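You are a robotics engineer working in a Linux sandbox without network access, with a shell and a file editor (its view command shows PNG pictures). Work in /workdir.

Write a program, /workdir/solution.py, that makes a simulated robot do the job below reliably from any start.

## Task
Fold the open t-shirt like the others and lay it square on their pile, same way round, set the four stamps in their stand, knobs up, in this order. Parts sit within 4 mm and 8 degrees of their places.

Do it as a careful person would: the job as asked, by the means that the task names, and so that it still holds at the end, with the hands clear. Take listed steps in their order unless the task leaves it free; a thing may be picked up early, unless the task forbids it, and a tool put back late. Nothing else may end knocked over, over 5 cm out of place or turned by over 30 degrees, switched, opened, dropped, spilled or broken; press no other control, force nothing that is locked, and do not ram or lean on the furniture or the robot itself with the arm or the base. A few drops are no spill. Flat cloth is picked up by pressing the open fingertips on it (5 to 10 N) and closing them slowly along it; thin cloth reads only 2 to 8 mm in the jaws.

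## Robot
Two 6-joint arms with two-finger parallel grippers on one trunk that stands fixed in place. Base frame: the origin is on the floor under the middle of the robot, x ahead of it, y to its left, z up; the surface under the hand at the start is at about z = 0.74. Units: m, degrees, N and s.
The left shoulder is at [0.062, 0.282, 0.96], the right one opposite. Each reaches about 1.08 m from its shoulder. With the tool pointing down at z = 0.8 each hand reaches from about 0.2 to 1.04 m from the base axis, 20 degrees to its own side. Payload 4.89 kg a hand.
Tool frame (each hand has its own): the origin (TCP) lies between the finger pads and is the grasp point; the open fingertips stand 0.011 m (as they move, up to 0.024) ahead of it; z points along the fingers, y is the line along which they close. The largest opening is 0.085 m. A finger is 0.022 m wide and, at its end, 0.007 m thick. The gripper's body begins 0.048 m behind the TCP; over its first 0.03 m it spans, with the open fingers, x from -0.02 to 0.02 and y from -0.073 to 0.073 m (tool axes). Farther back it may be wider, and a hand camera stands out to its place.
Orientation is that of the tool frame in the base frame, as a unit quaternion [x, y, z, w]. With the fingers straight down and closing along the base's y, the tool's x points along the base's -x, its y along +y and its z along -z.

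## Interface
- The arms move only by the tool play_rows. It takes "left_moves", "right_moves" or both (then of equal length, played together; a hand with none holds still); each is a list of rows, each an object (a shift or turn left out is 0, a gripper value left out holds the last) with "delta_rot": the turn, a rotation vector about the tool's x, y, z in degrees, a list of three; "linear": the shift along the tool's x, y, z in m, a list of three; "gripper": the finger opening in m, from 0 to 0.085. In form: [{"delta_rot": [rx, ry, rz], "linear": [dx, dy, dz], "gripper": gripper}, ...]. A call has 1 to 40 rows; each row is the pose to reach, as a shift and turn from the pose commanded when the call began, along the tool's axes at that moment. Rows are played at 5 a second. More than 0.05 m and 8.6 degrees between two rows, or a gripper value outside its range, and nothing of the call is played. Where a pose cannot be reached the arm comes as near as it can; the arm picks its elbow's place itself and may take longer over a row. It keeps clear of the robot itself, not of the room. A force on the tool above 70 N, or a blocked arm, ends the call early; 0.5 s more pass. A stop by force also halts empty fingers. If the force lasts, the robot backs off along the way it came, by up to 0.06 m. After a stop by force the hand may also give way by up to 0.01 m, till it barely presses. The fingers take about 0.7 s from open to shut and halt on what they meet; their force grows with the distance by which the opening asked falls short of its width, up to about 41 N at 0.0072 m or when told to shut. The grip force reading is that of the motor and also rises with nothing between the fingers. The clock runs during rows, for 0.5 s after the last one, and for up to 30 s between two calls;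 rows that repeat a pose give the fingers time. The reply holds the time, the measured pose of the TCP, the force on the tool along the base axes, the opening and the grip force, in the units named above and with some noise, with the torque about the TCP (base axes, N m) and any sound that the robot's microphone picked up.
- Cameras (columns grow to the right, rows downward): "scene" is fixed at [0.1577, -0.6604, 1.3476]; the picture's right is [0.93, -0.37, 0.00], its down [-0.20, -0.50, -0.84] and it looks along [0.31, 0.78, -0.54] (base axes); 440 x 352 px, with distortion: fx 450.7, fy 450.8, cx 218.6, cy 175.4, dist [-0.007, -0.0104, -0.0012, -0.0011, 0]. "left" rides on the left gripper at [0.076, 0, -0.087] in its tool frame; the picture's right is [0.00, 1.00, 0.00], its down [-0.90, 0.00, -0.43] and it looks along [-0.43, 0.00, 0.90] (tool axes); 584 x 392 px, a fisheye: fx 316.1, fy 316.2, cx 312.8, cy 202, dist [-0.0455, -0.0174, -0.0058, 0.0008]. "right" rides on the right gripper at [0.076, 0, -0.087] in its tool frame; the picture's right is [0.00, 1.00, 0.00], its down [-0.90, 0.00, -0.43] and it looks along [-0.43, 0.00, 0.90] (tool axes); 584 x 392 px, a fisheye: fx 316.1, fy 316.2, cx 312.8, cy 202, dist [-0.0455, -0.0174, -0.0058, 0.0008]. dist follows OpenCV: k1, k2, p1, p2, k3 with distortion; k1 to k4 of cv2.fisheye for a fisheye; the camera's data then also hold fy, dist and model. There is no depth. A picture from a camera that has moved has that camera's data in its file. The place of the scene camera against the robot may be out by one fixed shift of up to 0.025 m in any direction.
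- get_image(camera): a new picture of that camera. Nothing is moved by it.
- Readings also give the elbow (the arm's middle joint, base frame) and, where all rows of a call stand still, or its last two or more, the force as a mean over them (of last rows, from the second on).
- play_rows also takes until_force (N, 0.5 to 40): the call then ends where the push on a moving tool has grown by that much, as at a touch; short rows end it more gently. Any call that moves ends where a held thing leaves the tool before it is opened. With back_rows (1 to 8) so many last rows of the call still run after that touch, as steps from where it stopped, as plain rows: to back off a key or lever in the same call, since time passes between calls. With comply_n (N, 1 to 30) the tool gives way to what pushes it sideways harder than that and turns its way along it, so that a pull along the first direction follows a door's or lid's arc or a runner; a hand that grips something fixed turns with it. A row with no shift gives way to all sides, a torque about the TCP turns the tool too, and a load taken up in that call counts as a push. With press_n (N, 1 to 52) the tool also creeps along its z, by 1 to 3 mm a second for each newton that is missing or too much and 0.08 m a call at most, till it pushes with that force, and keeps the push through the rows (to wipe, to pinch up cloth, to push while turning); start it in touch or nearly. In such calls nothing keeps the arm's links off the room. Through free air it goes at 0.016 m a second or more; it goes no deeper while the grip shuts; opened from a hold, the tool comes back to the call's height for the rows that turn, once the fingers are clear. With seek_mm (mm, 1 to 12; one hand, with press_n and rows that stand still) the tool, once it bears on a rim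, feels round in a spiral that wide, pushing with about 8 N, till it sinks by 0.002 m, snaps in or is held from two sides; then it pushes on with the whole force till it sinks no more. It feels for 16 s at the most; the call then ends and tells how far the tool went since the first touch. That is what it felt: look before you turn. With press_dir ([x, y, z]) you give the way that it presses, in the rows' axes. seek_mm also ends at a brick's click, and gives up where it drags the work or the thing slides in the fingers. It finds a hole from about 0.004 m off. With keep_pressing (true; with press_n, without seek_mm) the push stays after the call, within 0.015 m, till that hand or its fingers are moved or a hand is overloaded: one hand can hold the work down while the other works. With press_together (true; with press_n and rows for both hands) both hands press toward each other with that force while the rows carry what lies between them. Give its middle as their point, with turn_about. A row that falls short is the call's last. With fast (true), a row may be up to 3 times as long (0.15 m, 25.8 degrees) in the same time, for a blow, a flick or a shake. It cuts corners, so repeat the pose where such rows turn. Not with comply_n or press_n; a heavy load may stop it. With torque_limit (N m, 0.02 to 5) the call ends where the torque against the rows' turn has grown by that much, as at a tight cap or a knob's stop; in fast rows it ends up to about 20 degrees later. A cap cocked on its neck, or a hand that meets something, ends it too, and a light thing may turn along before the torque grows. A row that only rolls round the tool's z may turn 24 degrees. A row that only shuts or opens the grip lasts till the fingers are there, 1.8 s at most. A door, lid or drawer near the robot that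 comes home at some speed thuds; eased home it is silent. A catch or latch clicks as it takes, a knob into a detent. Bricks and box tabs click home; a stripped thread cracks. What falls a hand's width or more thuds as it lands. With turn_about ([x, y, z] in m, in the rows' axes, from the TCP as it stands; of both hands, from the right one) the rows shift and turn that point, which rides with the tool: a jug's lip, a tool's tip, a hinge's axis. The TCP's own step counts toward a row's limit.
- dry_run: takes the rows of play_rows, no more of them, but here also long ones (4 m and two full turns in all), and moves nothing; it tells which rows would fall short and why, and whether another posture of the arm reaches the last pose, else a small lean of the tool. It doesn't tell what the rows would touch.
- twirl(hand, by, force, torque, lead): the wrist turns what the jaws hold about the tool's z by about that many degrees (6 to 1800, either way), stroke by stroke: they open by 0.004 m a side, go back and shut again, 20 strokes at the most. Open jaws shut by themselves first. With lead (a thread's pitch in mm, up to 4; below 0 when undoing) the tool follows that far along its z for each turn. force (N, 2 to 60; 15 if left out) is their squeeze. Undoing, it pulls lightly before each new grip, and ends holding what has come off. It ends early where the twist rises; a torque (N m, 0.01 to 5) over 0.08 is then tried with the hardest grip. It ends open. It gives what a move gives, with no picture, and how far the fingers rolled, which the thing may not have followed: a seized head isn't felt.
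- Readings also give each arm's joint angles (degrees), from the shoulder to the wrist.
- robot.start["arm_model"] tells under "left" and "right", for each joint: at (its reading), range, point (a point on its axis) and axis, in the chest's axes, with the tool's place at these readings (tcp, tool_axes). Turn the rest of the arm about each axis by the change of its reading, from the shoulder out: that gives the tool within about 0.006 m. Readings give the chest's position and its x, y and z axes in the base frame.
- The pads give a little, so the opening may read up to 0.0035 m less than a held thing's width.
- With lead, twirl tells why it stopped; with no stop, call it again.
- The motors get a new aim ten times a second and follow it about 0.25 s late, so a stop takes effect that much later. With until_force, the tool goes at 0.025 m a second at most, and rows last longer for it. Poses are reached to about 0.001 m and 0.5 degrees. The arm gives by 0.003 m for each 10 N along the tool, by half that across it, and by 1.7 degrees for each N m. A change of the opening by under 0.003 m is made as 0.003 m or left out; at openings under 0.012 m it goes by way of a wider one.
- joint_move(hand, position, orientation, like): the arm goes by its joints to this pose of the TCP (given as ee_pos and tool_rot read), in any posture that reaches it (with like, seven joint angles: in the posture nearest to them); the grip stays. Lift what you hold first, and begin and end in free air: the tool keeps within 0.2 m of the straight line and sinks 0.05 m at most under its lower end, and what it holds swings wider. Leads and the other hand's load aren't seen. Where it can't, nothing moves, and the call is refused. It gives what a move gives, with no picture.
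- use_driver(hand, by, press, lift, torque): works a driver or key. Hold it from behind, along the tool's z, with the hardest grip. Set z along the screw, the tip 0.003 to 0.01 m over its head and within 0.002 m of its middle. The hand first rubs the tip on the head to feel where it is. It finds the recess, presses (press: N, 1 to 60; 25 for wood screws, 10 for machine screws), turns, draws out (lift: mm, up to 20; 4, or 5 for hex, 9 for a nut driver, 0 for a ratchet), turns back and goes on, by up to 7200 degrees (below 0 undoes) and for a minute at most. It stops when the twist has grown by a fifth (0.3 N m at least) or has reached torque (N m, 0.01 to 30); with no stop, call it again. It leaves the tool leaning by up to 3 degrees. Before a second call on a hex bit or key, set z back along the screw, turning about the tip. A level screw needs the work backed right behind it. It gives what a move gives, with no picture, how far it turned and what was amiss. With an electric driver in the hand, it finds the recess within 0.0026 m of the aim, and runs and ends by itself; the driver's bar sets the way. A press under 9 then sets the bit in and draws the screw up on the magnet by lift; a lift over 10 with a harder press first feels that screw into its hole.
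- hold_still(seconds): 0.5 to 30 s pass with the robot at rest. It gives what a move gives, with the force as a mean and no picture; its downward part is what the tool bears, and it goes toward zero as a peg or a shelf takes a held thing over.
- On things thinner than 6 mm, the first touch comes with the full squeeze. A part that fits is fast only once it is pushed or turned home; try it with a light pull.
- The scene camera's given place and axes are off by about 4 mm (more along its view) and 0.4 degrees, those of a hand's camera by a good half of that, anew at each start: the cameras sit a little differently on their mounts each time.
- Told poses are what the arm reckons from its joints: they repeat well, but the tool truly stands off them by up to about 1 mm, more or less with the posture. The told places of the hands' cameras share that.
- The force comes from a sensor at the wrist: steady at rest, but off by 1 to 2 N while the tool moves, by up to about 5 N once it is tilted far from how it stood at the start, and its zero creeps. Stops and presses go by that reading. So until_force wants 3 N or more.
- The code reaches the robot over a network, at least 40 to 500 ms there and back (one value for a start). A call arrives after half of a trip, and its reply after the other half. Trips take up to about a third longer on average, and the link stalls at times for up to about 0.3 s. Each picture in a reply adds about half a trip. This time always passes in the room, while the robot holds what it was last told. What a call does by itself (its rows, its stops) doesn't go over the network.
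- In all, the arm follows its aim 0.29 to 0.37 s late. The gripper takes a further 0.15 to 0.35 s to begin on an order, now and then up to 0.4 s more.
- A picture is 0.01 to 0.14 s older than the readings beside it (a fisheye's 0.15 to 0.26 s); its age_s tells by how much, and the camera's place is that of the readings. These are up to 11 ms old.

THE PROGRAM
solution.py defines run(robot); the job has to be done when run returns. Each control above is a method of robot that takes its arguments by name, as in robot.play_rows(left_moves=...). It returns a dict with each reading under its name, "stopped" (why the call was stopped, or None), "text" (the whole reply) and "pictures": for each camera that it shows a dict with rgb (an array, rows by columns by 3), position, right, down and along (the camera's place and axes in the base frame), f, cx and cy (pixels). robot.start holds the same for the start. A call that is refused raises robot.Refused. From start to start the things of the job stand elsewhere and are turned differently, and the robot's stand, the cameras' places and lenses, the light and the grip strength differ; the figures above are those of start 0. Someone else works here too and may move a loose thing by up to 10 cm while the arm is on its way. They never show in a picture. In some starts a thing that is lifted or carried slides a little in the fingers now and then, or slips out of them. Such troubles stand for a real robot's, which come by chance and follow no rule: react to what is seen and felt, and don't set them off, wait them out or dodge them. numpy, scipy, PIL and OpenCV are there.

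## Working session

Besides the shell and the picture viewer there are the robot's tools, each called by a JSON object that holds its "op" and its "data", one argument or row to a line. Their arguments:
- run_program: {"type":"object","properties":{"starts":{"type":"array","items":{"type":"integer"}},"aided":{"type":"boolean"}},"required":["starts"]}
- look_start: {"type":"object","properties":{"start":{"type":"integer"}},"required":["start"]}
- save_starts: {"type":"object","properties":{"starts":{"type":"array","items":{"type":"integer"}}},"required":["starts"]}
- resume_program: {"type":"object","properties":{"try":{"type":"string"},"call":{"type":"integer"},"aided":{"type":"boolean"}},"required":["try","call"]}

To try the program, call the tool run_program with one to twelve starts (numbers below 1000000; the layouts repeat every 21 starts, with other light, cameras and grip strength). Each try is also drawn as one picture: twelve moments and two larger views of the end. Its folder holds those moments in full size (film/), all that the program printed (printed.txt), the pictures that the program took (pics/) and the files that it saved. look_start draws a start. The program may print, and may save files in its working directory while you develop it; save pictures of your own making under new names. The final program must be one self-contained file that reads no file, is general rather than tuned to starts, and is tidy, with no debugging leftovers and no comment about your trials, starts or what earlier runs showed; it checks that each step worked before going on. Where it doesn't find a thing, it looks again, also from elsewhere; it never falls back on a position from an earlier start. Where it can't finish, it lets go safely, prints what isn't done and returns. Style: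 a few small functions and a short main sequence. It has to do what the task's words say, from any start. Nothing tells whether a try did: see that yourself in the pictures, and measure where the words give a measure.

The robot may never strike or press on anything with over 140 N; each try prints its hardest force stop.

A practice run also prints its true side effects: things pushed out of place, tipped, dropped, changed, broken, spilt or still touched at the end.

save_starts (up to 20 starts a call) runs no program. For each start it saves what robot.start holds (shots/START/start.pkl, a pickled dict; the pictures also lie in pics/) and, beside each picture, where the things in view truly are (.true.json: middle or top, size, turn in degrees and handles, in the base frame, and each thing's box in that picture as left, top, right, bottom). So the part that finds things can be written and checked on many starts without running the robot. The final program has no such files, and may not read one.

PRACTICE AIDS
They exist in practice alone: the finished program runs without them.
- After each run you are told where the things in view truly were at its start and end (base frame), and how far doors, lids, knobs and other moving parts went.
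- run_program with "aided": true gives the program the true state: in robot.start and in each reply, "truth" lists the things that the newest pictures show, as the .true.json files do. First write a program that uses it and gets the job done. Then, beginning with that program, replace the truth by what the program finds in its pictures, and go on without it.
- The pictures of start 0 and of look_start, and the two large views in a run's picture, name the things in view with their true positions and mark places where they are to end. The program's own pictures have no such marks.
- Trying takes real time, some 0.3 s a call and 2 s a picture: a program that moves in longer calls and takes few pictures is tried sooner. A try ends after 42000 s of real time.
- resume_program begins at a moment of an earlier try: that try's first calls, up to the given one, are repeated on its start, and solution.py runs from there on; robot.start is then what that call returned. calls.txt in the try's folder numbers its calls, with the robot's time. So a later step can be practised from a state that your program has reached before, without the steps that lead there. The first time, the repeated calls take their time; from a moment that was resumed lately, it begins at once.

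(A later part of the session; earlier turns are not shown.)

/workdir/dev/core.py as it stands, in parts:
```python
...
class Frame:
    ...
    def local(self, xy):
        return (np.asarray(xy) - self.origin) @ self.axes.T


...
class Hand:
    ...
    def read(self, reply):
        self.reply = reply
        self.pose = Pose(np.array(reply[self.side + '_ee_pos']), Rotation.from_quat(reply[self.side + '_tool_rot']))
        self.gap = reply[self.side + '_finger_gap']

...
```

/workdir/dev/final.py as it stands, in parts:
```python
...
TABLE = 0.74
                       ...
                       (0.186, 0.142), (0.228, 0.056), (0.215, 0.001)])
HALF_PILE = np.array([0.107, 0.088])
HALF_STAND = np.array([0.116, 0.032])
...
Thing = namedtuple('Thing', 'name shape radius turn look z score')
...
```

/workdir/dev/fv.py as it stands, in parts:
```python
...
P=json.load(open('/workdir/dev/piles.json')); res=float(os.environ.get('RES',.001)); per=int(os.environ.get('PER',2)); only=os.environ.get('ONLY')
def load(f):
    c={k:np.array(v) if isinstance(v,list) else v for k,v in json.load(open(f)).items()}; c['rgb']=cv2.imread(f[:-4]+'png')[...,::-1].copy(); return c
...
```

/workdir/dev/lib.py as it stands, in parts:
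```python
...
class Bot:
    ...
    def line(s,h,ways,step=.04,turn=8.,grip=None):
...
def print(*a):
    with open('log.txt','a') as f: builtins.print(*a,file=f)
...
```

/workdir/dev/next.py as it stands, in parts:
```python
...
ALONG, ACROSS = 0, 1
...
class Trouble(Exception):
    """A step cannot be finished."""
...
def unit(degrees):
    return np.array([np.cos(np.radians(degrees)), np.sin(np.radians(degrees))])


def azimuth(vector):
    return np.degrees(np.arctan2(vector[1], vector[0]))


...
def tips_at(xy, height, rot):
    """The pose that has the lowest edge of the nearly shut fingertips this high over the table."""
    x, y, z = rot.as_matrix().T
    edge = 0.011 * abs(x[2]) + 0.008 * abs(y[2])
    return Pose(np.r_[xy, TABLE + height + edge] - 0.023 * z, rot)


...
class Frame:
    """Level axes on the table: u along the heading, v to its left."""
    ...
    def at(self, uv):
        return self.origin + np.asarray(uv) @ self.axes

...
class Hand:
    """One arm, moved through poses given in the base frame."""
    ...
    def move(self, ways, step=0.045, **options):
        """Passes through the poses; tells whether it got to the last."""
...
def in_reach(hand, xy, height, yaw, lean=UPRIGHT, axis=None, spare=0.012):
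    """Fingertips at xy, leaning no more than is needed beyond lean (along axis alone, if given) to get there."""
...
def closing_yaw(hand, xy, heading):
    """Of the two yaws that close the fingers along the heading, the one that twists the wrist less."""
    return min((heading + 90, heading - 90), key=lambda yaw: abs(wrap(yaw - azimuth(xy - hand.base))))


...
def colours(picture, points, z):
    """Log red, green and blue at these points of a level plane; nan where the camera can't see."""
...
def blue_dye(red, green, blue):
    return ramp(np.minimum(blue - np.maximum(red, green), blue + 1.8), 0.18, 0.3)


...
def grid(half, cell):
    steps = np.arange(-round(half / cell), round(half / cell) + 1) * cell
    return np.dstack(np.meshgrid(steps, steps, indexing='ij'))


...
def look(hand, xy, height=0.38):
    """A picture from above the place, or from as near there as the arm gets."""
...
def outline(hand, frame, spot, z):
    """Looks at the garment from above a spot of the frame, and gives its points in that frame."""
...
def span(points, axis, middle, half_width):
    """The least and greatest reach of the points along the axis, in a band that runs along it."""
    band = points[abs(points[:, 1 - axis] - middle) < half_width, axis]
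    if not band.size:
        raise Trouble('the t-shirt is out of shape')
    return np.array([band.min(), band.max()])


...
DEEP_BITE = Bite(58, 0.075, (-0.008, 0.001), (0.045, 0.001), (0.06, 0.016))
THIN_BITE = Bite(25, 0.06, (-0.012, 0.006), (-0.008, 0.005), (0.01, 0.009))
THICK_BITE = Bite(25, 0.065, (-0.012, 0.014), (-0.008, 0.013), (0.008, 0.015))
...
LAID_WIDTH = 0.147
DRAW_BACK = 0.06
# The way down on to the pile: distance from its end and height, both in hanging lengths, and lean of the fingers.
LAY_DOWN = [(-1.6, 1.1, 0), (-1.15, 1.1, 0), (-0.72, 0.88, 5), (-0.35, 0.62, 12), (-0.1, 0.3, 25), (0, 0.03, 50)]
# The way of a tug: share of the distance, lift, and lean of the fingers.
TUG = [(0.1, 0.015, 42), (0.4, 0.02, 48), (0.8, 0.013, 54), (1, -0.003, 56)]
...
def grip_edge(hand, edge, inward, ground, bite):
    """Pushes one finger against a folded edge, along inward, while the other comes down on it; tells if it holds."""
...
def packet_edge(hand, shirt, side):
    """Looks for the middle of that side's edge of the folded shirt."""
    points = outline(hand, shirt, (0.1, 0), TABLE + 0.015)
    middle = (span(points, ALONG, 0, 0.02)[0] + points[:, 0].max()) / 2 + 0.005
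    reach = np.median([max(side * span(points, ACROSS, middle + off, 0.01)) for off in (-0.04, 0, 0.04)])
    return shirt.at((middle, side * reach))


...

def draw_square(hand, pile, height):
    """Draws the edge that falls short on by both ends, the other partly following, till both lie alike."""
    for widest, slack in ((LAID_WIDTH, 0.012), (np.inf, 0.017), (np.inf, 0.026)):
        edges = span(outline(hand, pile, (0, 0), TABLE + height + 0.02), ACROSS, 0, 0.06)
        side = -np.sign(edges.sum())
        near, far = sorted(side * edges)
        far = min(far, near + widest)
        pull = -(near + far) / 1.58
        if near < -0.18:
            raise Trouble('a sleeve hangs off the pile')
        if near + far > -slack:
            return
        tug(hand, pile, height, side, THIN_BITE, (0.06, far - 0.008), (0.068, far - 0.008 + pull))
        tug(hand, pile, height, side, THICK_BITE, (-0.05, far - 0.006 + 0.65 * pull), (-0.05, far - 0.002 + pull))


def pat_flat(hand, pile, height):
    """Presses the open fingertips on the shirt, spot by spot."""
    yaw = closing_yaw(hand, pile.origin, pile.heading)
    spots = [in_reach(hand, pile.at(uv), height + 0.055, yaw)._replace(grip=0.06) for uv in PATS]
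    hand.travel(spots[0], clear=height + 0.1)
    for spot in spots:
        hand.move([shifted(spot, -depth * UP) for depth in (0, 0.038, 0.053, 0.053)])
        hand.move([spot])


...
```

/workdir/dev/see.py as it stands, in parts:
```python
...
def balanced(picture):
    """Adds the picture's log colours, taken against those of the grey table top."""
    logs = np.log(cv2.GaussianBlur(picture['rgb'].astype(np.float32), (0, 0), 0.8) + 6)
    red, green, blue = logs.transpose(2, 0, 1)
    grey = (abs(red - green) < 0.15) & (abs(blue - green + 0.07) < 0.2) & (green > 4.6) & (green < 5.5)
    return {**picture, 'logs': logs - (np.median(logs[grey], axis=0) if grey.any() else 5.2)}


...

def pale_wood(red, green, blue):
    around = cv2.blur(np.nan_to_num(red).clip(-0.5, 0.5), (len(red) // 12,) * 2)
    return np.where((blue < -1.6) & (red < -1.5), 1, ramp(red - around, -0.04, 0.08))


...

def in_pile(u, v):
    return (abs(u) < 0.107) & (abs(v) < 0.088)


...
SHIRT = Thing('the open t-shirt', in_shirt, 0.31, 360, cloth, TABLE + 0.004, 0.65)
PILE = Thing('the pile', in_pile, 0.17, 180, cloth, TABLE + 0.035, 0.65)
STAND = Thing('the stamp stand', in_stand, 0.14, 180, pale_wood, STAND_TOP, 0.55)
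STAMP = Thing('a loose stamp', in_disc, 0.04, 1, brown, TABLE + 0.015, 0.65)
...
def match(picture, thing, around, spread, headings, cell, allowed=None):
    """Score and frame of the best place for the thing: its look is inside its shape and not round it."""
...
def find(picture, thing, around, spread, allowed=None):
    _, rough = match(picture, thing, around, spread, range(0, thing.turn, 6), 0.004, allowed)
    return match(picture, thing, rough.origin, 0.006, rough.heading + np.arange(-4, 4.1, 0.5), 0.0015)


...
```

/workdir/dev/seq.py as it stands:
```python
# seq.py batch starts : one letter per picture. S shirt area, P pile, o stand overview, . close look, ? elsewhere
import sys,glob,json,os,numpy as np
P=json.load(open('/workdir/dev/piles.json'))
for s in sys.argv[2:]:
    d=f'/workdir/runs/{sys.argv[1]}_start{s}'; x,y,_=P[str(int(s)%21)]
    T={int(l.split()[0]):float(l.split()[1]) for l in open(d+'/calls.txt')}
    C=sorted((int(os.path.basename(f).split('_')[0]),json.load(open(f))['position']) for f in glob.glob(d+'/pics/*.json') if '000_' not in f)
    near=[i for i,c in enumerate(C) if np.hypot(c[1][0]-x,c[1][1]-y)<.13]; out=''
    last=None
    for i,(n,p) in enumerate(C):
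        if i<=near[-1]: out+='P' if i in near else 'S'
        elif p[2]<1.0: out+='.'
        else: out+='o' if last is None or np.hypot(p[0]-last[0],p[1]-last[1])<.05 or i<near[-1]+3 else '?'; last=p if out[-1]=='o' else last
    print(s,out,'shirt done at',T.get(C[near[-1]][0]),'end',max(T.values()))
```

```bash
cd /workdir && cat > /tmp/fr.py <<'EOF'
import sys; sys.argv=['x','x']
exec(open('/workdir/dev/fv.py').read().split('tiles=[]')[0])
for run_,n in (('059_start239',20),('059_start231',20)):
    pic=balanced(load(f'/workdir/runs/{run_}/pics/{n:03d}_right.json')); s,f=find(pic,SHIRT,np.array([.5,-.25]),.3); print(s,f.origin.round(4),f.heading)
pic=balanced(load('/workdir/runs/059_start231/pics/090_right.json')); s,r=find(pic,PILE,np.array([.465,-.62]),.1); print(s,r.origin,r.heading)
s,p=match(pic,PILE._replace(z=TABLE+.042-.007),r.origin,.025,-8+np.arange(-8,8.1,.5),.0015); print(s,p.origin,p.heading)
import pickle,glob; print(glob.glob('/workdir/shots/*/start.pkl')[:3]); d=pickle.load(open(glob.glob('/workdir/shots/*/start.pkl')[0],'rb')); print(d['arm_model']['right']['point'][0])
EOF
python3 /tmp/fr.py; for s in 231 232 233 234 235 236 237 238 239 240 241 251; do python3 - <<EOF
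L=[l.split() for l in open('/workdir/runs/059_start$s/calls.txt')]
t=[float(l[1]) for l in L]; k=[l[3][0] for l in L]
g=[i for i in range(len(L)) if k[i]=='g']
i=g[11]; print($s,' '.join('%s%.1f'%(k[j],t[j]-t[j-1]) for j in range(i+1,g[12]) if k[j]!='d'), '| rt %.2f'%(t[g[0]]-t[g[0]-1]))
EOF
done; cat dev/r2.py
```

```text
0.6853221 [ 0.495 -0.253] 3.0
0.6829043 [ 0.4975 -0.2545] 3.0
0.92208576 [ 0.461 -0.624] 173.0
0.92208576 [ 0.461 -0.624] -7.0
['/workdir/shots/3/start.pkl', '/workdir/shots/39/start.pkl', '/workdir/shots/23/start.pkl']
[0.06, -0.42, 0.0]
231 p2.2 p1.0 p4.2 p3.4 p1.0 | rt 0.20
232 p3.0 p3.9 p2.9 p1.2 | rt 0.40
233 p2.9 p3.9 p3.0 p1.1 | rt 0.20
234 p2.2 p1.0 p4.2 p3.8 p1.1 | rt 0.20
235 p2.7 p3.7 p2.6 p0.9 | rt 0.10
236 p2.6 p3.9 p2.7 p0.9 | rt 0.10
237 p2.1 p0.9 p4.3 p3.7 p0.9 | rt 0.10
238 p2.3 p1.1 p4.5 p3.7 p1.2 | rt 0.30
239 p2.7 p0.9 p4.4 p3.5 p0.8 | rt 0.10
240 p2.7 p3.8 p2.7 p1.0 | rt 0.10
241 p2.2 p1.0 p4.4 p3.8 p1.1 | rt 0.20
251 p2.6 p3.7 p2.7 p0.9 | rt 0.10


def glimpse(robot, thing):
    return np.array([0.685, -0.25])

def run(robot):
    robot.start.setdefault('arm_model', {'left': {'point': [[0.06, 0.42, 0]]}, 'right': {'point': [[0.06, -0.42, 0]]}})
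    hands = [Hand(robot, 'left'), Hand(robot, 'right')]
    try:
        set_stamps(hands)
    except Trouble as e:
        print('NOT DONE', e)
    park_all(hands)
```

```bash
cd /workdir && cat > dev/r3.py <<'EOF'


# ---- dev: the deep bite of 059_start239 with loads
_play = Hand.play
def play(self, poses, **o):
    real = self.robot.play_rows
    class R:
        Refused = self.robot.Refused
        hold_still = self.robot.hold_still
        @staticmethod
        def play_rows(**k):
            r = real(**k); print('play', len(poses), r['stopped'], r['right_ft_force'], r['right_finger_gap'], r['right_ee_pos'], poses[-1].pos.round(4)); return r
    keep, self.robot = self.robot, R
    ok = _play(self, poses, **o); self.robot = keep
    return ok
Hand.play = play

def run(robot):
    robot.start.setdefault('arm_model', {'right': {'point': [[0.06, -0.42, 0]]}})
    hand = Hand(robot, 'right')
    shirt = Frame((0.495, -0.253), 3)
    inward = unit(shirt.heading - 90)
    grip_edge(hand, packet_edge(hand, shirt, 1), inward, 0, DEEP_BITE)
EOF
cat dev/next.py dev/r3.py > solution.py
```

```text
(no output)
```

{"op": "resume_program", "data": {
  "try": "059_start239",
  "call": 86,
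  "aided": true
}}

```text
start 239: the program ran to its end; ended at 122 s after 9 calls; force stops 1, the hardest at 70 N; side effects: pt tee is still touched; picture: runs/060_start239/film.png
truly, at the start (base frame, m): blue t-shirt middle [0.506, -0.25, 0.742], its own corners (two of the hem, then the upper outer ends) [[0.283, -0.428, 0.742], [0.266, -0.096, 0.742], [0.608, 0.008, 0.743], [0.634, -0.496, 0.743]], the middle of its top edge [0.709, -0.239, 0.742], 100% lying open; round stamp middle [0.372, 0.023, 0.763], turned 159.0 degrees; round stamp middle [0.34, 0.112, 0.763], turned -35.0 degrees; round stamp middle [0.453, 0.128, 0.763], turned 5.0 degrees; round stamp middle [0.429, 0.231, 0.763], turned -81.0 degrees; stamp stand middle [0.565, 0.15, 0.749], turned -90.0 degrees; napkin middle [0.88, -0.26, 0.741], its own corners [[1.044, -0.128, 0.741], [0.748, -0.097, 0.742], [0.722, -0.392, 0.741], [1.008, -0.422, 0.741]], 99% lying open
truly, at the end (base frame, m): blue t-shirt middle [0.572, -0.267, 0.757], its own corners (two of the hem, then the upper outer ends) [[0.521, -0.301, 0.759], [0.521, -0.264, 0.754], [0.604, -0.32, 0.771], [0.603, -0.206, 0.779]], the middle of its top edge [0.695, -0.261, 0.742], 25% lying open; round stamp middle [0.372, 0.023, 0.763], turned 159.0 degrees; round stamp middle [0.34, 0.112, 0.763], turned -35.0 degrees; round stamp middle [0.453, 0.128, 0.763], turned 5.0 degrees; round stamp middle [0.429, 0.231, 0.763], turned -81.0 degrees; napkin middle [0.88, -0.26, 0.741], its own corners [[1.044, -0.128, 0.741], [0.748, -0.097, 0.742], [0.722, -0.392, 0.741], [1.008, -0.422, 0.741]], 99% lying open; stamp stand middle [0.565, 0.15, 0.749], turned -90.0 degrees; hexagonal resist block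 middle [0.75, -0.545, 0.758], turned 107.0 degrees; kit case middle [0.855, 0.11, 0.757], turned 90.0 degrees; blue indigo pot middle [0.825, -0.545, 0.766], turned 90.0 degrees; folded blue t-shirt middle [0.437, -0.6, 0.75], turned -83.0 degrees; folded blue t-shirt middle [0.437, -0.609, 0.771], turned -80.0 degrees
play 10 None [0.2, 0.0, -0.2] 0.0853 [0.6508, -0.2292, 1.0213] [ 0.6517 -0.2295  1.0211]
play 1 None [0.0, -0.1, 0.0] 0.0853 [0.6507, -0.2292, 1.0212] [ 0.6517 -0.2295  1.0211]
play 10 None [-2.7, 0.8, 1.0] 0.0752 [0.5924, -0.1663, 0.8169] [ 0.5926 -0.1668  0.8168]
play 2 None [-2.6, 0.5, 1.2] 0.0752 [0.5924, -0.1665, 0.787] [ 0.5926 -0.1668  0.7868]
play 6 None [-2.6, 1.0, 1.2] 0.0752 [0.5955, -0.2192, 0.7871] [ 0.5954 -0.2197  0.7868]
play 10 None [-2.9, 1.0, 2.4] 0.0084 [0.5949, -0.2071, 0.7748] [ 0.5948 -0.2077  0.7744]
```

```bash
cd /workdir && for s in 231 232 233 234 235 236 237 238 239 240 241 251; do python3 - <<EOF
L=[l.split() for l in open('/workdir/runs/059_start$s/calls.txt')]
t=[float(l[1]) for l in L]; k=[l[3][0] for l in L]
g=[i for i in range(len(L)) if k[i]=='g']
rt=t[g[1]-1]-t[g[1]-2]-.7
print($s,' '.join(('%.1f'%(t[j]-t[j-1]-rt) if k[j]=='p' else '|') for j in range(g[3]+1,g[12]) if k[j]!='d'))
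EOF
done; tail -12 runs/060_start239/calls.txt
```

```text
231 1.5 0.7 | 3.1 0.7 4.5 3.7 1.5 2.9 0.7 | 2.1 0.7 | 2.3 0.7 3.9 2.9 1.5 2.6 0.7 | 2.4 0.7 | 2.3 0.7 3.9 3.0 1.5 2.9 0.7 | 2.5 0.7 | 1.3 0.7 | 1.9 0.7 3.9 3.1 0.7
232 3.2 0.7 8.9 3.8 1.5 3.4 0.7 | 2.5 0.7 | 2.7 0.7 4.0 3.0 1.5 4.2 1.6 | 2.3 0.8 | 2.6 0.7 8.7 3.6 1.5 2.6 0.9 | 2.9 0.7 | 1.4 0.8 | 1.9 0.8 4.0 3.5 0.7 | 2.6 3.5 2.5 0.8
233 3.1 0.6 3.6 3.7 1.5 3.4 0.7 | 2.3 0.7 | 2.7 0.7 4.4 2.9 1.5 3.3 0.7 | 2.3 0.7 | 2.4 0.8 3.5 2.9 1.6 2.5 0.7 | 2.7 0.7 | 1.4 0.7 | 2.5 0.7 4.0 3.3 0.7 | 2.5 3.5 2.6 0.7
234 1.3 0.7 | 3.1 0.7 4.6 3.7 1.5 3.3 0.7 | 2.3 0.7 | 2.7 0.7 3.5 2.9 1.5 2.9 0.7 | 2.3 0.7 | 2.5 0.7 4.1 2.9 1.6 2.5 0.7 | 2.9 0.7 | 1.3 0.7 | 1.9 0.7 3.9 3.5 0.8
235 2.9 0.8 3.7 3.9 1.6 3.2 0.7 | 2.4 0.7 | 3.1 0.8 3.6 3.0 1.6 3.4 0.7 | 2.4 0.7 | 2.6 0.7 3.8 2.9 1.6 2.5 0.8 | 2.8 0.8 | 1.4 0.7 | 2.0 0.8 4.0 3.3 0.7 | 2.6 3.6 2.5 0.8
236 3.3 0.7 3.9 3.7 1.5 3.3 0.7 | 2.3 0.7 | 2.6 0.7 3.3 2.9 1.5 3.4 0.7 | 2.3 0.7 | 2.4 0.7 5.3 2.9 1.5 2.4 0.7 | 2.7 0.6 | 1.3 0.7 | 2.5 0.7 4.0 3.3 0.7 | 2.4 3.7 2.5 0.7
237 1.8 0.7 | 2.9 0.7 4.3 3.9 1.5 3.3 0.7 | 2.3 0.7 | 3.1 0.7 3.7 2.9 1.5 3.4 0.7 | 2.3 0.7 | 2.5 0.7 3.9 2.9 1.5 2.5 0.7 | 3.1 0.7 | 1.3 0.8 | 1.9 0.7 4.1 3.5 0.7
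238 1.4 0.7 | 3.0 0.6 3.8 3.8 1.5 3.2 0.8 | 2.3 0.6 | 2.6 0.7 3.4 2.8 1.5 3.5 0.6 | 2.2 0.7 | 2.5 0.6 3.3 2.9 1.4 2.5 0.6 | 2.7 0.6 | 1.2 0.6 | 1.8 0.6 4.0 3.2 0.7
239 1.5 0.6 | 3.1 0.7 3.7 3.7 1.4 2.9 0.7 | 2.1 0.6 | 2.3 0.7 4.1 2.9 1.5 2.5 0.7 | 2.3 0.6 | 2.3 0.7 4.7 2.9 1.5 2.9 0.7 | 2.5 0.6 | 1.3 0.7 | 2.5 0.7 4.2 3.3 0.6
240 3.2 0.7 3.1 3.8 1.6 3.3 0.8 | 2.3 0.7 | 2.8 0.7 4.2 2.9 1.6 2.9 0.8 | 2.3 0.7 | 2.5 0.9 3.8 2.9 1.6 2.5 0.8 | 2.8 0.7 | 1.3 0.8 | 2.0 0.8 4.0 4.5 1.6 | 2.5 3.6 2.5 0.8
241 1.3 0.8 | 3.3 0.8 3.3 3.7 1.6 3.4 0.7 | 2.3 0.8 | 2.7 0.8 3.3 3.1 1.6 3.4 0.7 | 2.3 0.8 | 2.5 0.8 3.5 3.1 1.5 2.6 0.7 | 3.0 0.7 | 1.3 0.8 | 1.9 0.7 4.1 3.5 0.8
251 3.1 0.6 3.9 3.7 1.4 3.3 0.6 | 2.4 0.7 | 2.6 0.7 4.0 2.9 1.4 3.3 0.6 | 2.3 0.6 | 2.5 0.6 3.3 2.9 1.5 2.5 0.7 | 2.7 0.6 | 1.3 0.7 | 1.9 0.6 4.0 3.4 0.6 | 2.4 3.5 2.5 0.7
84 103.1 s dry_run
85 105.8 s play_rows
86 109.7 s play_rows
87 109.8 s dry_run
88 112.5 s play_rows
89 113.4 s play_rows
90 113.5 s get_image
91 113.7 s dry_run
92 116.3 s play_rows
93 117.4 s play_rows
94 119.3 s play_rows
95 122.0 s play_rows
```

```bash
cd /workdir && printf 'def run(robot):\n    pass\n' > solution.py
```

```text
(no output)
```

{"op": "resume_program", "data": {
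  "try": "059_start239",
  "call": 59,
  "aided": true
}}

```text
start 239: the program ran to its end; ended at 70 s after 0 calls; force stops 0; side effects: pt tee is still touched; picture: runs/061_start239/film.png
truly, at the start (base frame, m): blue t-shirt middle [0.506, -0.25, 0.742], its own corners (two of the hem, then the upper outer ends) [[0.283, -0.428, 0.742], [0.266, -0.096, 0.742], [0.608, 0.008, 0.743], [0.634, -0.496, 0.743]], the middle of its top edge [0.709, -0.239, 0.742], 100% lying open; round stamp middle [0.372, 0.023, 0.763], turned 159.0 degrees; round stamp middle [0.34, 0.112, 0.763], turned -35.0 degrees; round stamp middle [0.453, 0.128, 0.763], turned 5.0 degrees; round stamp middle [0.429, 0.231, 0.763], turned -81.0 degrees; stamp stand middle [0.565, 0.15, 0.749], turned -90.0 degrees; napkin middle [0.88, -0.26, 0.741], its own corners [[1.044, -0.128, 0.741], [0.748, -0.097, 0.742], [0.722, -0.392, 0.741], [1.008, -0.422, 0.741]], 99% lying open
truly, at the end (base frame, m): blue t-shirt middle [0.572, -0.271, 0.75], its own corners (two of the hem, then the upper outer ends) [[0.523, -0.288, 0.76], [0.519, -0.241, 0.755], [0.605, -0.299, 0.783], [0.628, -0.487, 0.742]], the middle of its top edge [0.696, -0.229, 0.742], 43% lying open; round stamp middle [0.372, 0.023, 0.763], turned 159.0 degrees; round stamp middle [0.34, 0.112, 0.763], turned -35.0 degrees; round stamp middle [0.453, 0.128, 0.763], turned 5.0 degrees; round stamp middle [0.429, 0.231, 0.763], turned -81.0 degrees; hexagonal resist block middle [0.75, -0.545, 0.758], turned 107.0 degrees; folded blue t-shirt middle [0.437, -0.609, 0.771], turned -80.0 degrees; folded blue t-shirt middle [0.437, -0.6, 0.75], turned -83.0 degrees; blue indigo pot middle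 [0.825, -0.545, 0.766], turned 90.0 degrees; square resist block middle [0.788, -0.625, 0.758], turned 107.0 degrees; red madder pot middle [0.863, -0.625, 0.766], turned 90.0 degrees; triangular resist block middle [0.893, -0.547, 0.758], turned 107.0 degrees; napkin middle [0.88, -0.26, 0.741], its own corners [[1.044, -0.128, 0.741], [0.748, -0.097, 0.742], [0.722, -0.392, 0.741], [1.008, -0.422, 0.741]], 99% lying open; purple logwood pot middle [0.938, -0.625, 0.766], turned 90.0 degrees; yellow weld pot middle [0.975, -0.545, 0.766], turned 90.0 degrees
```

```bash
cd /workdir && python3 - <<'EOF'
s=open('dev/r3.py').read()
s=s[:s.index("    grip_edge(hand, packet")]+'''    print('start', robot.start.get('stopped'), robot.start.get('text', '')[:600])
    edge = np.array([0.594, -0.167])
    yaw = closing_yaw(hand, edge, azimuth(inward))
    rot = in_reach(hand, edge - 0.012 * inward, 0, yaw, DEEP_BITE.lean * inward, inward).rot
    for depth, height in [(-0.01, 0.085), (0.095, 0.085), (0.095, 0.032), (0.07, 0.032), (0.04, 0.032), (0.015, 0.032)]:
        hand.move([tips_at(edge + depth * inward, height, rot)._replace(grip=0)], step=0.02)
'''
open('dev/r4.py','w').write(s)
EOF
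cat dev/next.py dev/r4.py > solution.py
```

```text
(no output)
```

{"op": "resume_program", "data": {
  "try": "059_start239",
  "call": 86,
  "aided": true
}}

```text
start 239: the program ran to its end; ended at 117 s after 7 calls; force stops 0; side effects: pt tee is still touched; picture: runs/062_start239/film.png
truly, at the start (base frame, m): blue t-shirt middle [0.506, -0.25, 0.742], its own corners (two of the hem, then the upper outer ends) [[0.283, -0.428, 0.742], [0.266, -0.096, 0.742], [0.608, 0.008, 0.743], [0.634, -0.496, 0.743]], the middle of its top edge [0.709, -0.239, 0.742], 100% lying open; round stamp middle [0.372, 0.023, 0.763], turned 159.0 degrees; round stamp middle [0.34, 0.112, 0.763], turned -35.0 degrees; round stamp middle [0.453, 0.128, 0.763], turned 5.0 degrees; round stamp middle [0.429, 0.231, 0.763], turned -81.0 degrees; stamp stand middle [0.565, 0.15, 0.749], turned -90.0 degrees; napkin middle [0.88, -0.26, 0.741], its own corners [[1.044, -0.128, 0.741], [0.748, -0.097, 0.742], [0.722, -0.392, 0.741], [1.008, -0.422, 0.741]], 99% lying open
truly, at the end (base frame, m): blue t-shirt middle [0.571, -0.251, 0.755], its own corners (two of the hem, then the upper outer ends) [[0.523, -0.292, 0.759], [0.52, -0.249, 0.755], [0.606, -0.305, 0.772], [0.6, -0.188, 0.77]], the middle of its top edge [0.697, -0.246, 0.742], 26% lying open; round stamp middle [0.372, 0.023, 0.763], turned 159.0 degrees; round stamp middle [0.34, 0.112, 0.763], turned -35.0 degrees; round stamp middle [0.453, 0.128, 0.763], turned 5.0 degrees; round stamp middle [0.429, 0.231, 0.763], turned -81.0 degrees; napkin middle [0.88, -0.26, 0.741], its own corners [[1.044, -0.128, 0.741], [0.748, -0.097, 0.742], [0.722, -0.392, 0.741], [1.008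, -0.422, 0.741]], 99% lying open; stamp stand middle [0.565, 0.15, 0.749], turned -90.0 degrees; kit case middle [0.855, 0.11, 0.757], turned 90.0 degrees; hexagonal resist block middle [0.75, -0.545, 0.758], turned 107.0 degrees; blue indigo pot middle [0.825, -0.545, 0.766], turned 90.0 degrees
start None t: 109.7
left_ee_pos: [0.4395, 0.5463, 1.0401]
left_tool_rot: [0.0, 1.0, 0.0, 0.0]
left_ft_force: [0.7, -0.2, 0.9]
left_moment: [0.03, 0.09, -0.01]
left_finger_gap: 0.0853
left_grip_force: 0.0
left_joint angles: [-37.9, -14.2, 0.0, 117.5, 103.2, 90.0, -38.0]
left_elbow: [-0.0181, 0.35, 1.3719]
right_ee_pos: [0.5924, -0.1472, 0.8091]
right_tool_rot: [-0.024, 0.874, -0.485, 0.013]
right_ft_force: [-2.0, 0.5, 0.1]
right_moment: [-0.03, -0.15, 0.26]
right_finger_gap: 0.0
right_grip_force: 30.1
right_joint angles: [31.6, 47.3, 0.0, 82.3, 92.4, 138.2, 45.6]
right_elbow: [0.3229, -0.25, 1.2478]
right
play 2 None [-2.0, 0.1, 0.5] 0.0 [0.5926, -0.1375, 0.8436] [ 0.5925 -0.1375  0.844 ]
play 6 None [-2.4, 0.6, 0.4] 0.0 [0.5981, -0.242, 0.8439] [ 0.598  -0.2424  0.844 ]
play 3 None [-2.6, 0.5, 0.6] 0.0 [0.5981, -0.2419, 0.7906] [ 0.598  -0.2424  0.791 ]
play 2 None [-2.4, 0.2, 0.3] 0.0 [0.5964, -0.2168, 0.7905] [ 0.5966 -0.2174  0.791 ]
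play 2 None [-2.0, -0.1, 0.6] 0.0 [0.5954, -0.1875, 0.7906] [ 0.5951 -0.1875  0.791 ]
play 2 None [-2.4, -0.1, 0.7] 0.0 [0.5936, -0.1628, 0.7912] [ 0.5938 -0.1625  0.791 ]
```

```bash
cd /workdir && cp dev/next.py dev/next_059.py && python3 - <<'EOF'
s=open('dev/next.py').read()
old=s[s.index("def draw_square("):s.index("def pat_flat(")]
new='''def print_offset(picture, pile, height):
    """How far the print by the shirt's cross fold lies off the pile's middle line."""
    field = grid(0.08, 0.002)[:28] - (0.015, 0)
    white = blue_dye(*colours(picture, pile.at(field), TABLE + height + 0.02)) < 0
    return field[white, ACROSS].sum() / max(white.sum(), 100)


def draw_square(hand, pile, height):
    """Draws the edge that falls short on by both ends, the other partly following, till both lie alike."""
    for widest, opening, slack in ROUNDS:
        edges = span(outline(hand, pile, (0, 0), TABLE + height + 0.02), ACROSS, 0, 0.06)
        side, middle = -np.sign(edges.sum()), print_offset(hand.view, pile, height)
        if widest == np.inf and abs(middle) > OFF_MIDDLE:
            side = -np.sign(middle)
            widest = side * middle + 0.097 - min(side * edges)
        near, far = sorted(side * edges)
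        far = min(far, near + widest)
        pull = -(near + far) / 1.58
        if near < -0.18:
            raise Trouble('a sleeve hangs off the pile')
        if near + far > -slack:
            return
        thin, thick = (bite._replace(opening=bite.opening - opening) for bite in (THIN_BITE, THICK_BITE))
        tug(hand, pile, height, side, thin, (0.06, far - 0.008), (0.068, far - 0.008 + pull))
        tug(hand, pile, height, side, thick, (-0.05, far - 0.006 + 0.65 * pull), (-0.05, far - 0.002 + pull))


'''
s=s.replace(old,new).replace("DRAW_BACK = 0.06\n","DRAW_BACK = 0.06\nOFF_MIDDLE = 0.028\nROUNDS = [(LAID_WIDTH, 0, 0.012), (np.inf, 0.022, 0.017), (np.inf, 0.022, 0.026)]\n")
open('dev/exp.py','w').write(s)
EOF
cat > /tmp/po.py <<'EOF'
import sys; SS='231 232 233 234 235 236 237 238 239 240 241 251'.split(); sys.argv=['x','x']
exec(open('/workdir/dev/fv.py').read().split('tiles=[]')[0]); exec(open('/workdir/dev/exp.py').read())
for s in SS:
    x,y,yaw=P[str(int(s)%21)]; pile=Frame((x,y),yaw+90); d=f'/workdir/runs/059_start{s}'
    C=sorted((int(os.path.basename(f).split('_')[0]),json.load(open(f))['position'],f) for f in glob.glob(d+'/pics/*.json') if '000_' not in f)
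    near=[i for i,c in enumerate(C) if np.linalg.norm(np.array(c[1][:2])-pile.origin)<.13 and c[1][2]>1.0]
    seq=[near[-1]]
    while seq[0]-1 in near: seq.insert(0,seq[0]-1)
    print(s,[round(1000*print_offset(balanced(load(C[i][2])),pile,.042)) for i in seq])
EOF
python3 /tmp/po.py
cat > dev/r5.py <<'EOF'


# ---- dev: correcting rounds from 059_start231 call 142
_bite, _tug, _off = grip_edge, tug, print_offset
def grip_edge(hand, edge, inward, ground, bite):
    ok = _bite(hand, edge, inward, ground, bite); print('gap', hand.gap if ok else None); return ok
def tug(hand, pile, height, side, bite, start, end):
    print('tug', side, round(start[1], 3), round(end[1], 3)); _tug(hand, pile, height, side, bite, start, end)
def print_offset(*a):
    r = _off(*a); print('print', round(r, 3)); return r
ROUNDS = ROUNDS[1:]
def run(robot):
    robot.start.setdefault('arm_model', {'right': {'point': [[0.06, -0.42, 0]]}})
    hand = Hand(robot, 'right')
    pile = Frame((0.461, -0.624), -7.0)
    draw_square(hand, pile, 0.042)
    look(hand, pile.origin)
EOF
cat dev/exp.py dev/r5.py > solution.py
```

```text
231 [15, -18, 34, 36]
232 [-4, 7, 9]
233 [10, 7, 7]
234 [-7, -5, -4]
235 [-32, 10, 10]
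236 [3, -3, -3]
237 [-28, -11, -9]
238 [3, -5, -2]
239 [2, 3, 4]
240 [13, -8, -8]
241 [7, 3, 2]
251 [-6, 1, 1]
```

```bash
cd /workdir && python3 - <<'EOF'
s=open('dev/exp.py').read()
old=s[s.index("def print_offset("):s.index("def draw_square(")]
new='''def print_offset(picture, pile, height):
    """How far the middle of the shirt's print lies off the pile's middle line."""
    thing = PRINT._replace(z=TABLE + height + 0.025)
    _, flowers = match(picture, thing, pile.origin, 0.08, pile.heading + np.arange(-12, 13, 4), 0.002)
    return pile.local(flowers.origin)[ACROSS]


'''
s=s.replace(old,new)
s=s.replace("HALF_PILE = ","FLOWERS = [(0, -0.054), (0, 0), (0, 0.054), (-0.057, -0.027), (-0.057, 0.027)]\nHALF_PILE = ",1)
s=s.replace("def pale_wood(","def undyed(*logs):\n    return -blue_dye(*logs)\n\n\ndef pale_wood(",1)
s=s.replace("def in_pile(","def in_print(u, v):\n    return np.any([np.hypot(u - along, v - across) < 0.017 for along, across in FLOWERS], axis=0)\n\n\ndef in_pile(",1)
s=s.replace("STAND = Thing(","PRINT = Thing('the print of the t-shirt', in_print, 0.09, 360, undyed, TABLE + 0.065, 0.4)\nSTAND = Thing(",1)
open('dev/exp.py','w').write(s)
EOF
grep -n "PRINT =" dev/exp.py; sed -i 's/    print(s,\[round.*/    R=[match(balanced(load(C[i][2])),PRINT._replace(z=.807),pile.origin,.08,pile.heading+np.arange(-12,13,4),.002) for i in seq]; print(s,[(round(float(a),2),(1000*pile.local(f.origin)).round().tolist(),round(f.heading-pile.heading)) for a,f in R])/' /tmp/po.py; python3 /tmp/po.py
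```

```text
338:PRINT = Thing('the print of the t-shirt', in_print, 0.09, 360, undyed, TABLE + 0.065, 0.4)
231 [(0.32, [-17.0, 78.0], -12), (0.71, [-3.0, -35.0], -4), (0.58, [14.0, 59.0], 0), (0.63, [13.0, 54.0], 0)]
232 [(0.42, [-15.0, 57.0], 4), (0.78, [-13.0, 6.0], 4), (0.77, [-14.0, 9.0], 4)]
233 [(0.41, [-15.0, 48.0], 0), (0.76, [-13.0, 5.0], 0), (0.77, [-12.0, 6.0], 0)]
234 [(0.43, [-11.0, 4.0], -4), (0.81, [-3.0, -3.0], 0), (0.81, [-1.0, -4.0], 0)]
235 [(0.43, [-15.0, 6.0], -4), (0.77, [-11.0, 12.0], 0), (0.77, [-11.0, 12.0], 0)]
236 [(0.38, [-12.0, 46.0], -4), (0.79, [-7.0, -4.0], 0), (0.8, [-8.0, -2.0], 0)]
237 [(0.22, [-18.0, 0.0], -4), (0.78, [-13.0, -12.0], 4), (0.82, [-13.0, -9.0], 0)]
238 [(0.41, [-14.0, 4.0], 0), (0.8, [-10.0, -4.0], 0), (0.8, [-8.0, -3.0], 0)]
239 [(0.39, [-16.0, 47.0], -4), (0.82, [-14.0, 2.0], 0), (0.82, [-13.0, 4.0], 0)]
240 [(0.42, [-15.0, 51.0], 4), (0.8, [-10.0, -13.0], 4), (0.83, [-10.0, -11.0], 4)]
241 [(0.34, [-13.0, 44.0], 0), (0.81, [-12.0, -1.0], 4), (0.82, [-13.0, 1.0], 4)]
251 [(0.37, [-16.0, 1.0], -4), (0.82, [-10.0, 3.0], 0), (0.81, [-10.0, 3.0], 0)]
```

```bash
cd /workdir && cat dev/exp.py dev/r5.py > solution.py && python3 -c "import solution" && sed -n 140,146p runs/059_start231/calls.txt; rm -rf __pycache__
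```

```text
140 179.7 s dry_run
141 182.7 s play_rows
142 184.8 s play_rows
143 185.0 s dry_run
144 187.8 s play_rows
145 188.8 s play_rows
146 189.0 s get_image
```

{"op": "resume_program", "data": {
  "try": "059_start231",
  "call": 142,
  "aided": true
}}

```text
start 231: the simulator could not run this start; take another
```

```bash
cd /workdir; cp dev/next_059.py solution.py; ls runs | tail -8; ls -la runs/063* 2>/dev/null | head -20; cat runs/063*/printed.txt 2>/dev/null; tail -3 runs/063*/calls.txt 2>/dev/null
```

```text
059_start239
059_start240
059_start241
059_start251
060_start239
061_start239
062_start239
063_start231
total 76
drwxr-xr-x   4 agent agent  4096 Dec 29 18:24 .
drwxr-xr-x 411 agent agent 16384 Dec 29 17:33 ..
drwxr-xr-x   2 agent agent  4096 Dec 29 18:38 .link
drwxr-xr-x   2 agent agent  4096 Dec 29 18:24 pics
-rw-r--r--   1 agent agent    72 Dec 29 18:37 printed.txt
-rw-r--r--   1 agent agent 42280 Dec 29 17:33 solution.py
print -0.03
tug 1.0 0.059 0.085
gap None
gap 0.0032
tug 1.0 0.078 0.091
```

```bash
cd /workdir && cmp solution.py runs/059_start251/solution.py && echo "solution.py is the file of batch 059"; cp solution.py dev/final.py; python3 -m pyflakes solution.py 2>/dev/null; grep -n "open(\|truth\|print(" solution.py; wc -c runs/059_start*/printed.txt | tail -1; python3 dev/seq.py 059 231 232 233 234 235 236 237 238 239 240 241 251; cat dev/sp.py
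```

```text
solution.py is the file of batch 059
897:            print(f'Not done: {job}; {trouble}.')
0 total
231 SPPSSSSSSSPPSSPPPPo..o..o..o?..o?..o shirt done at 325.9 end 427.7
232 SPSSSSSSSPPSSPPPo..o..o..o..o??..o shirt done at 306.7 end 427.7
233 SPSSSSSSSPPSSPPPo..o..o..o..o??..o shirt done at 286.9 end 407.5
234 SPPSSSSSSSPPSSPPPo..o..o..o..o..o shirt done at 276.2 end 410.7
235 SPSSSSSSSPPSSPPPo..o.o..o..o..o??..o shirt done at 234.2 end 354.9
236 SPSSSSSSSPPSSPPPo..o..o..o..o?..?..o shirt done at 244.0 end 360.1
237 SPPSSSSSSSPPSSPPPo..o..o..o...o..o shirt done at 255.8 end 352.5
238 SPPSSSSSSSPPSSPPPo..o..o..o??..o??..o shirt done at 294.8 end 479.6
239 SPPSSSSSSSPPSSPPPo..o..o..o?..o?..o shirt done at 239.4 end 339.1
240 SPSSSSSSSPPSSPPPo..o..o..o..o..o shirt done at 259.3 end 371.9
241 SPPSSSSSSSPPSSSSPPPo..o..o..o..o??..o shirt done at 311.6 end 422.3
251 SPSSSSSSSPPSSPPPo..o..o..o..o?..o shirt done at 228.8 end 326.0
# sp.py run first count cols : pictures of the stamp phase
import glob,cv2,numpy as np,os,sys,json
d='/workdir/runs/'+sys.argv[1]; a,n,cols=map(int,sys.argv[2:5])
C=sorted((int(os.path.basename(f).split('_')[0]),f) for f in glob.glob(d+'/pics/*.png') if '000_' not in f)
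i0=[i for i,(k,f) in enumerate(C) if json.load(open(f[:-3]+'json'))['position'][2]<1.0][0]-1
G=[l.split()[:2] for l in open(d+'/calls.txt') if 'get_image' in l]
ims=[]
for i in range(i0+a,min(len(C),i0+a+n)):
    k,f=C[i]; im=cv2.resize(cv2.imread(f)[:,80:540],None,fx=.7,fy=.7,interpolation=cv2.INTER_AREA); cv2.putText(im,f'{k} c{G[i][0]} {G[i][1]}s',(5,16),0,.5,(0,0,255),2); ims.append(im)
while len(ims)%cols: ims.append(ims[0]*0)
cv2.imwrite('/workdir/out/m.png',np.vstack([np.hstack(ims[i:i+cols]) for i in range(0,len(ims),cols)]))
```

```bash
cd /workdir && python3 dev/sp.py 059_start235 3 18 6 && cp out/m.png out/a.png; python3 dev/sp.py 059_start237 3 18 6 && cp out/m.png out/b.png; python3 dev/sp.py 059_start238 3 18 6 && cp out/m.png out/c.png; python3 dev/sp.py 059_start234 3 18 6 && cp out/m.png out/d.png
```

```text
(no output)
```

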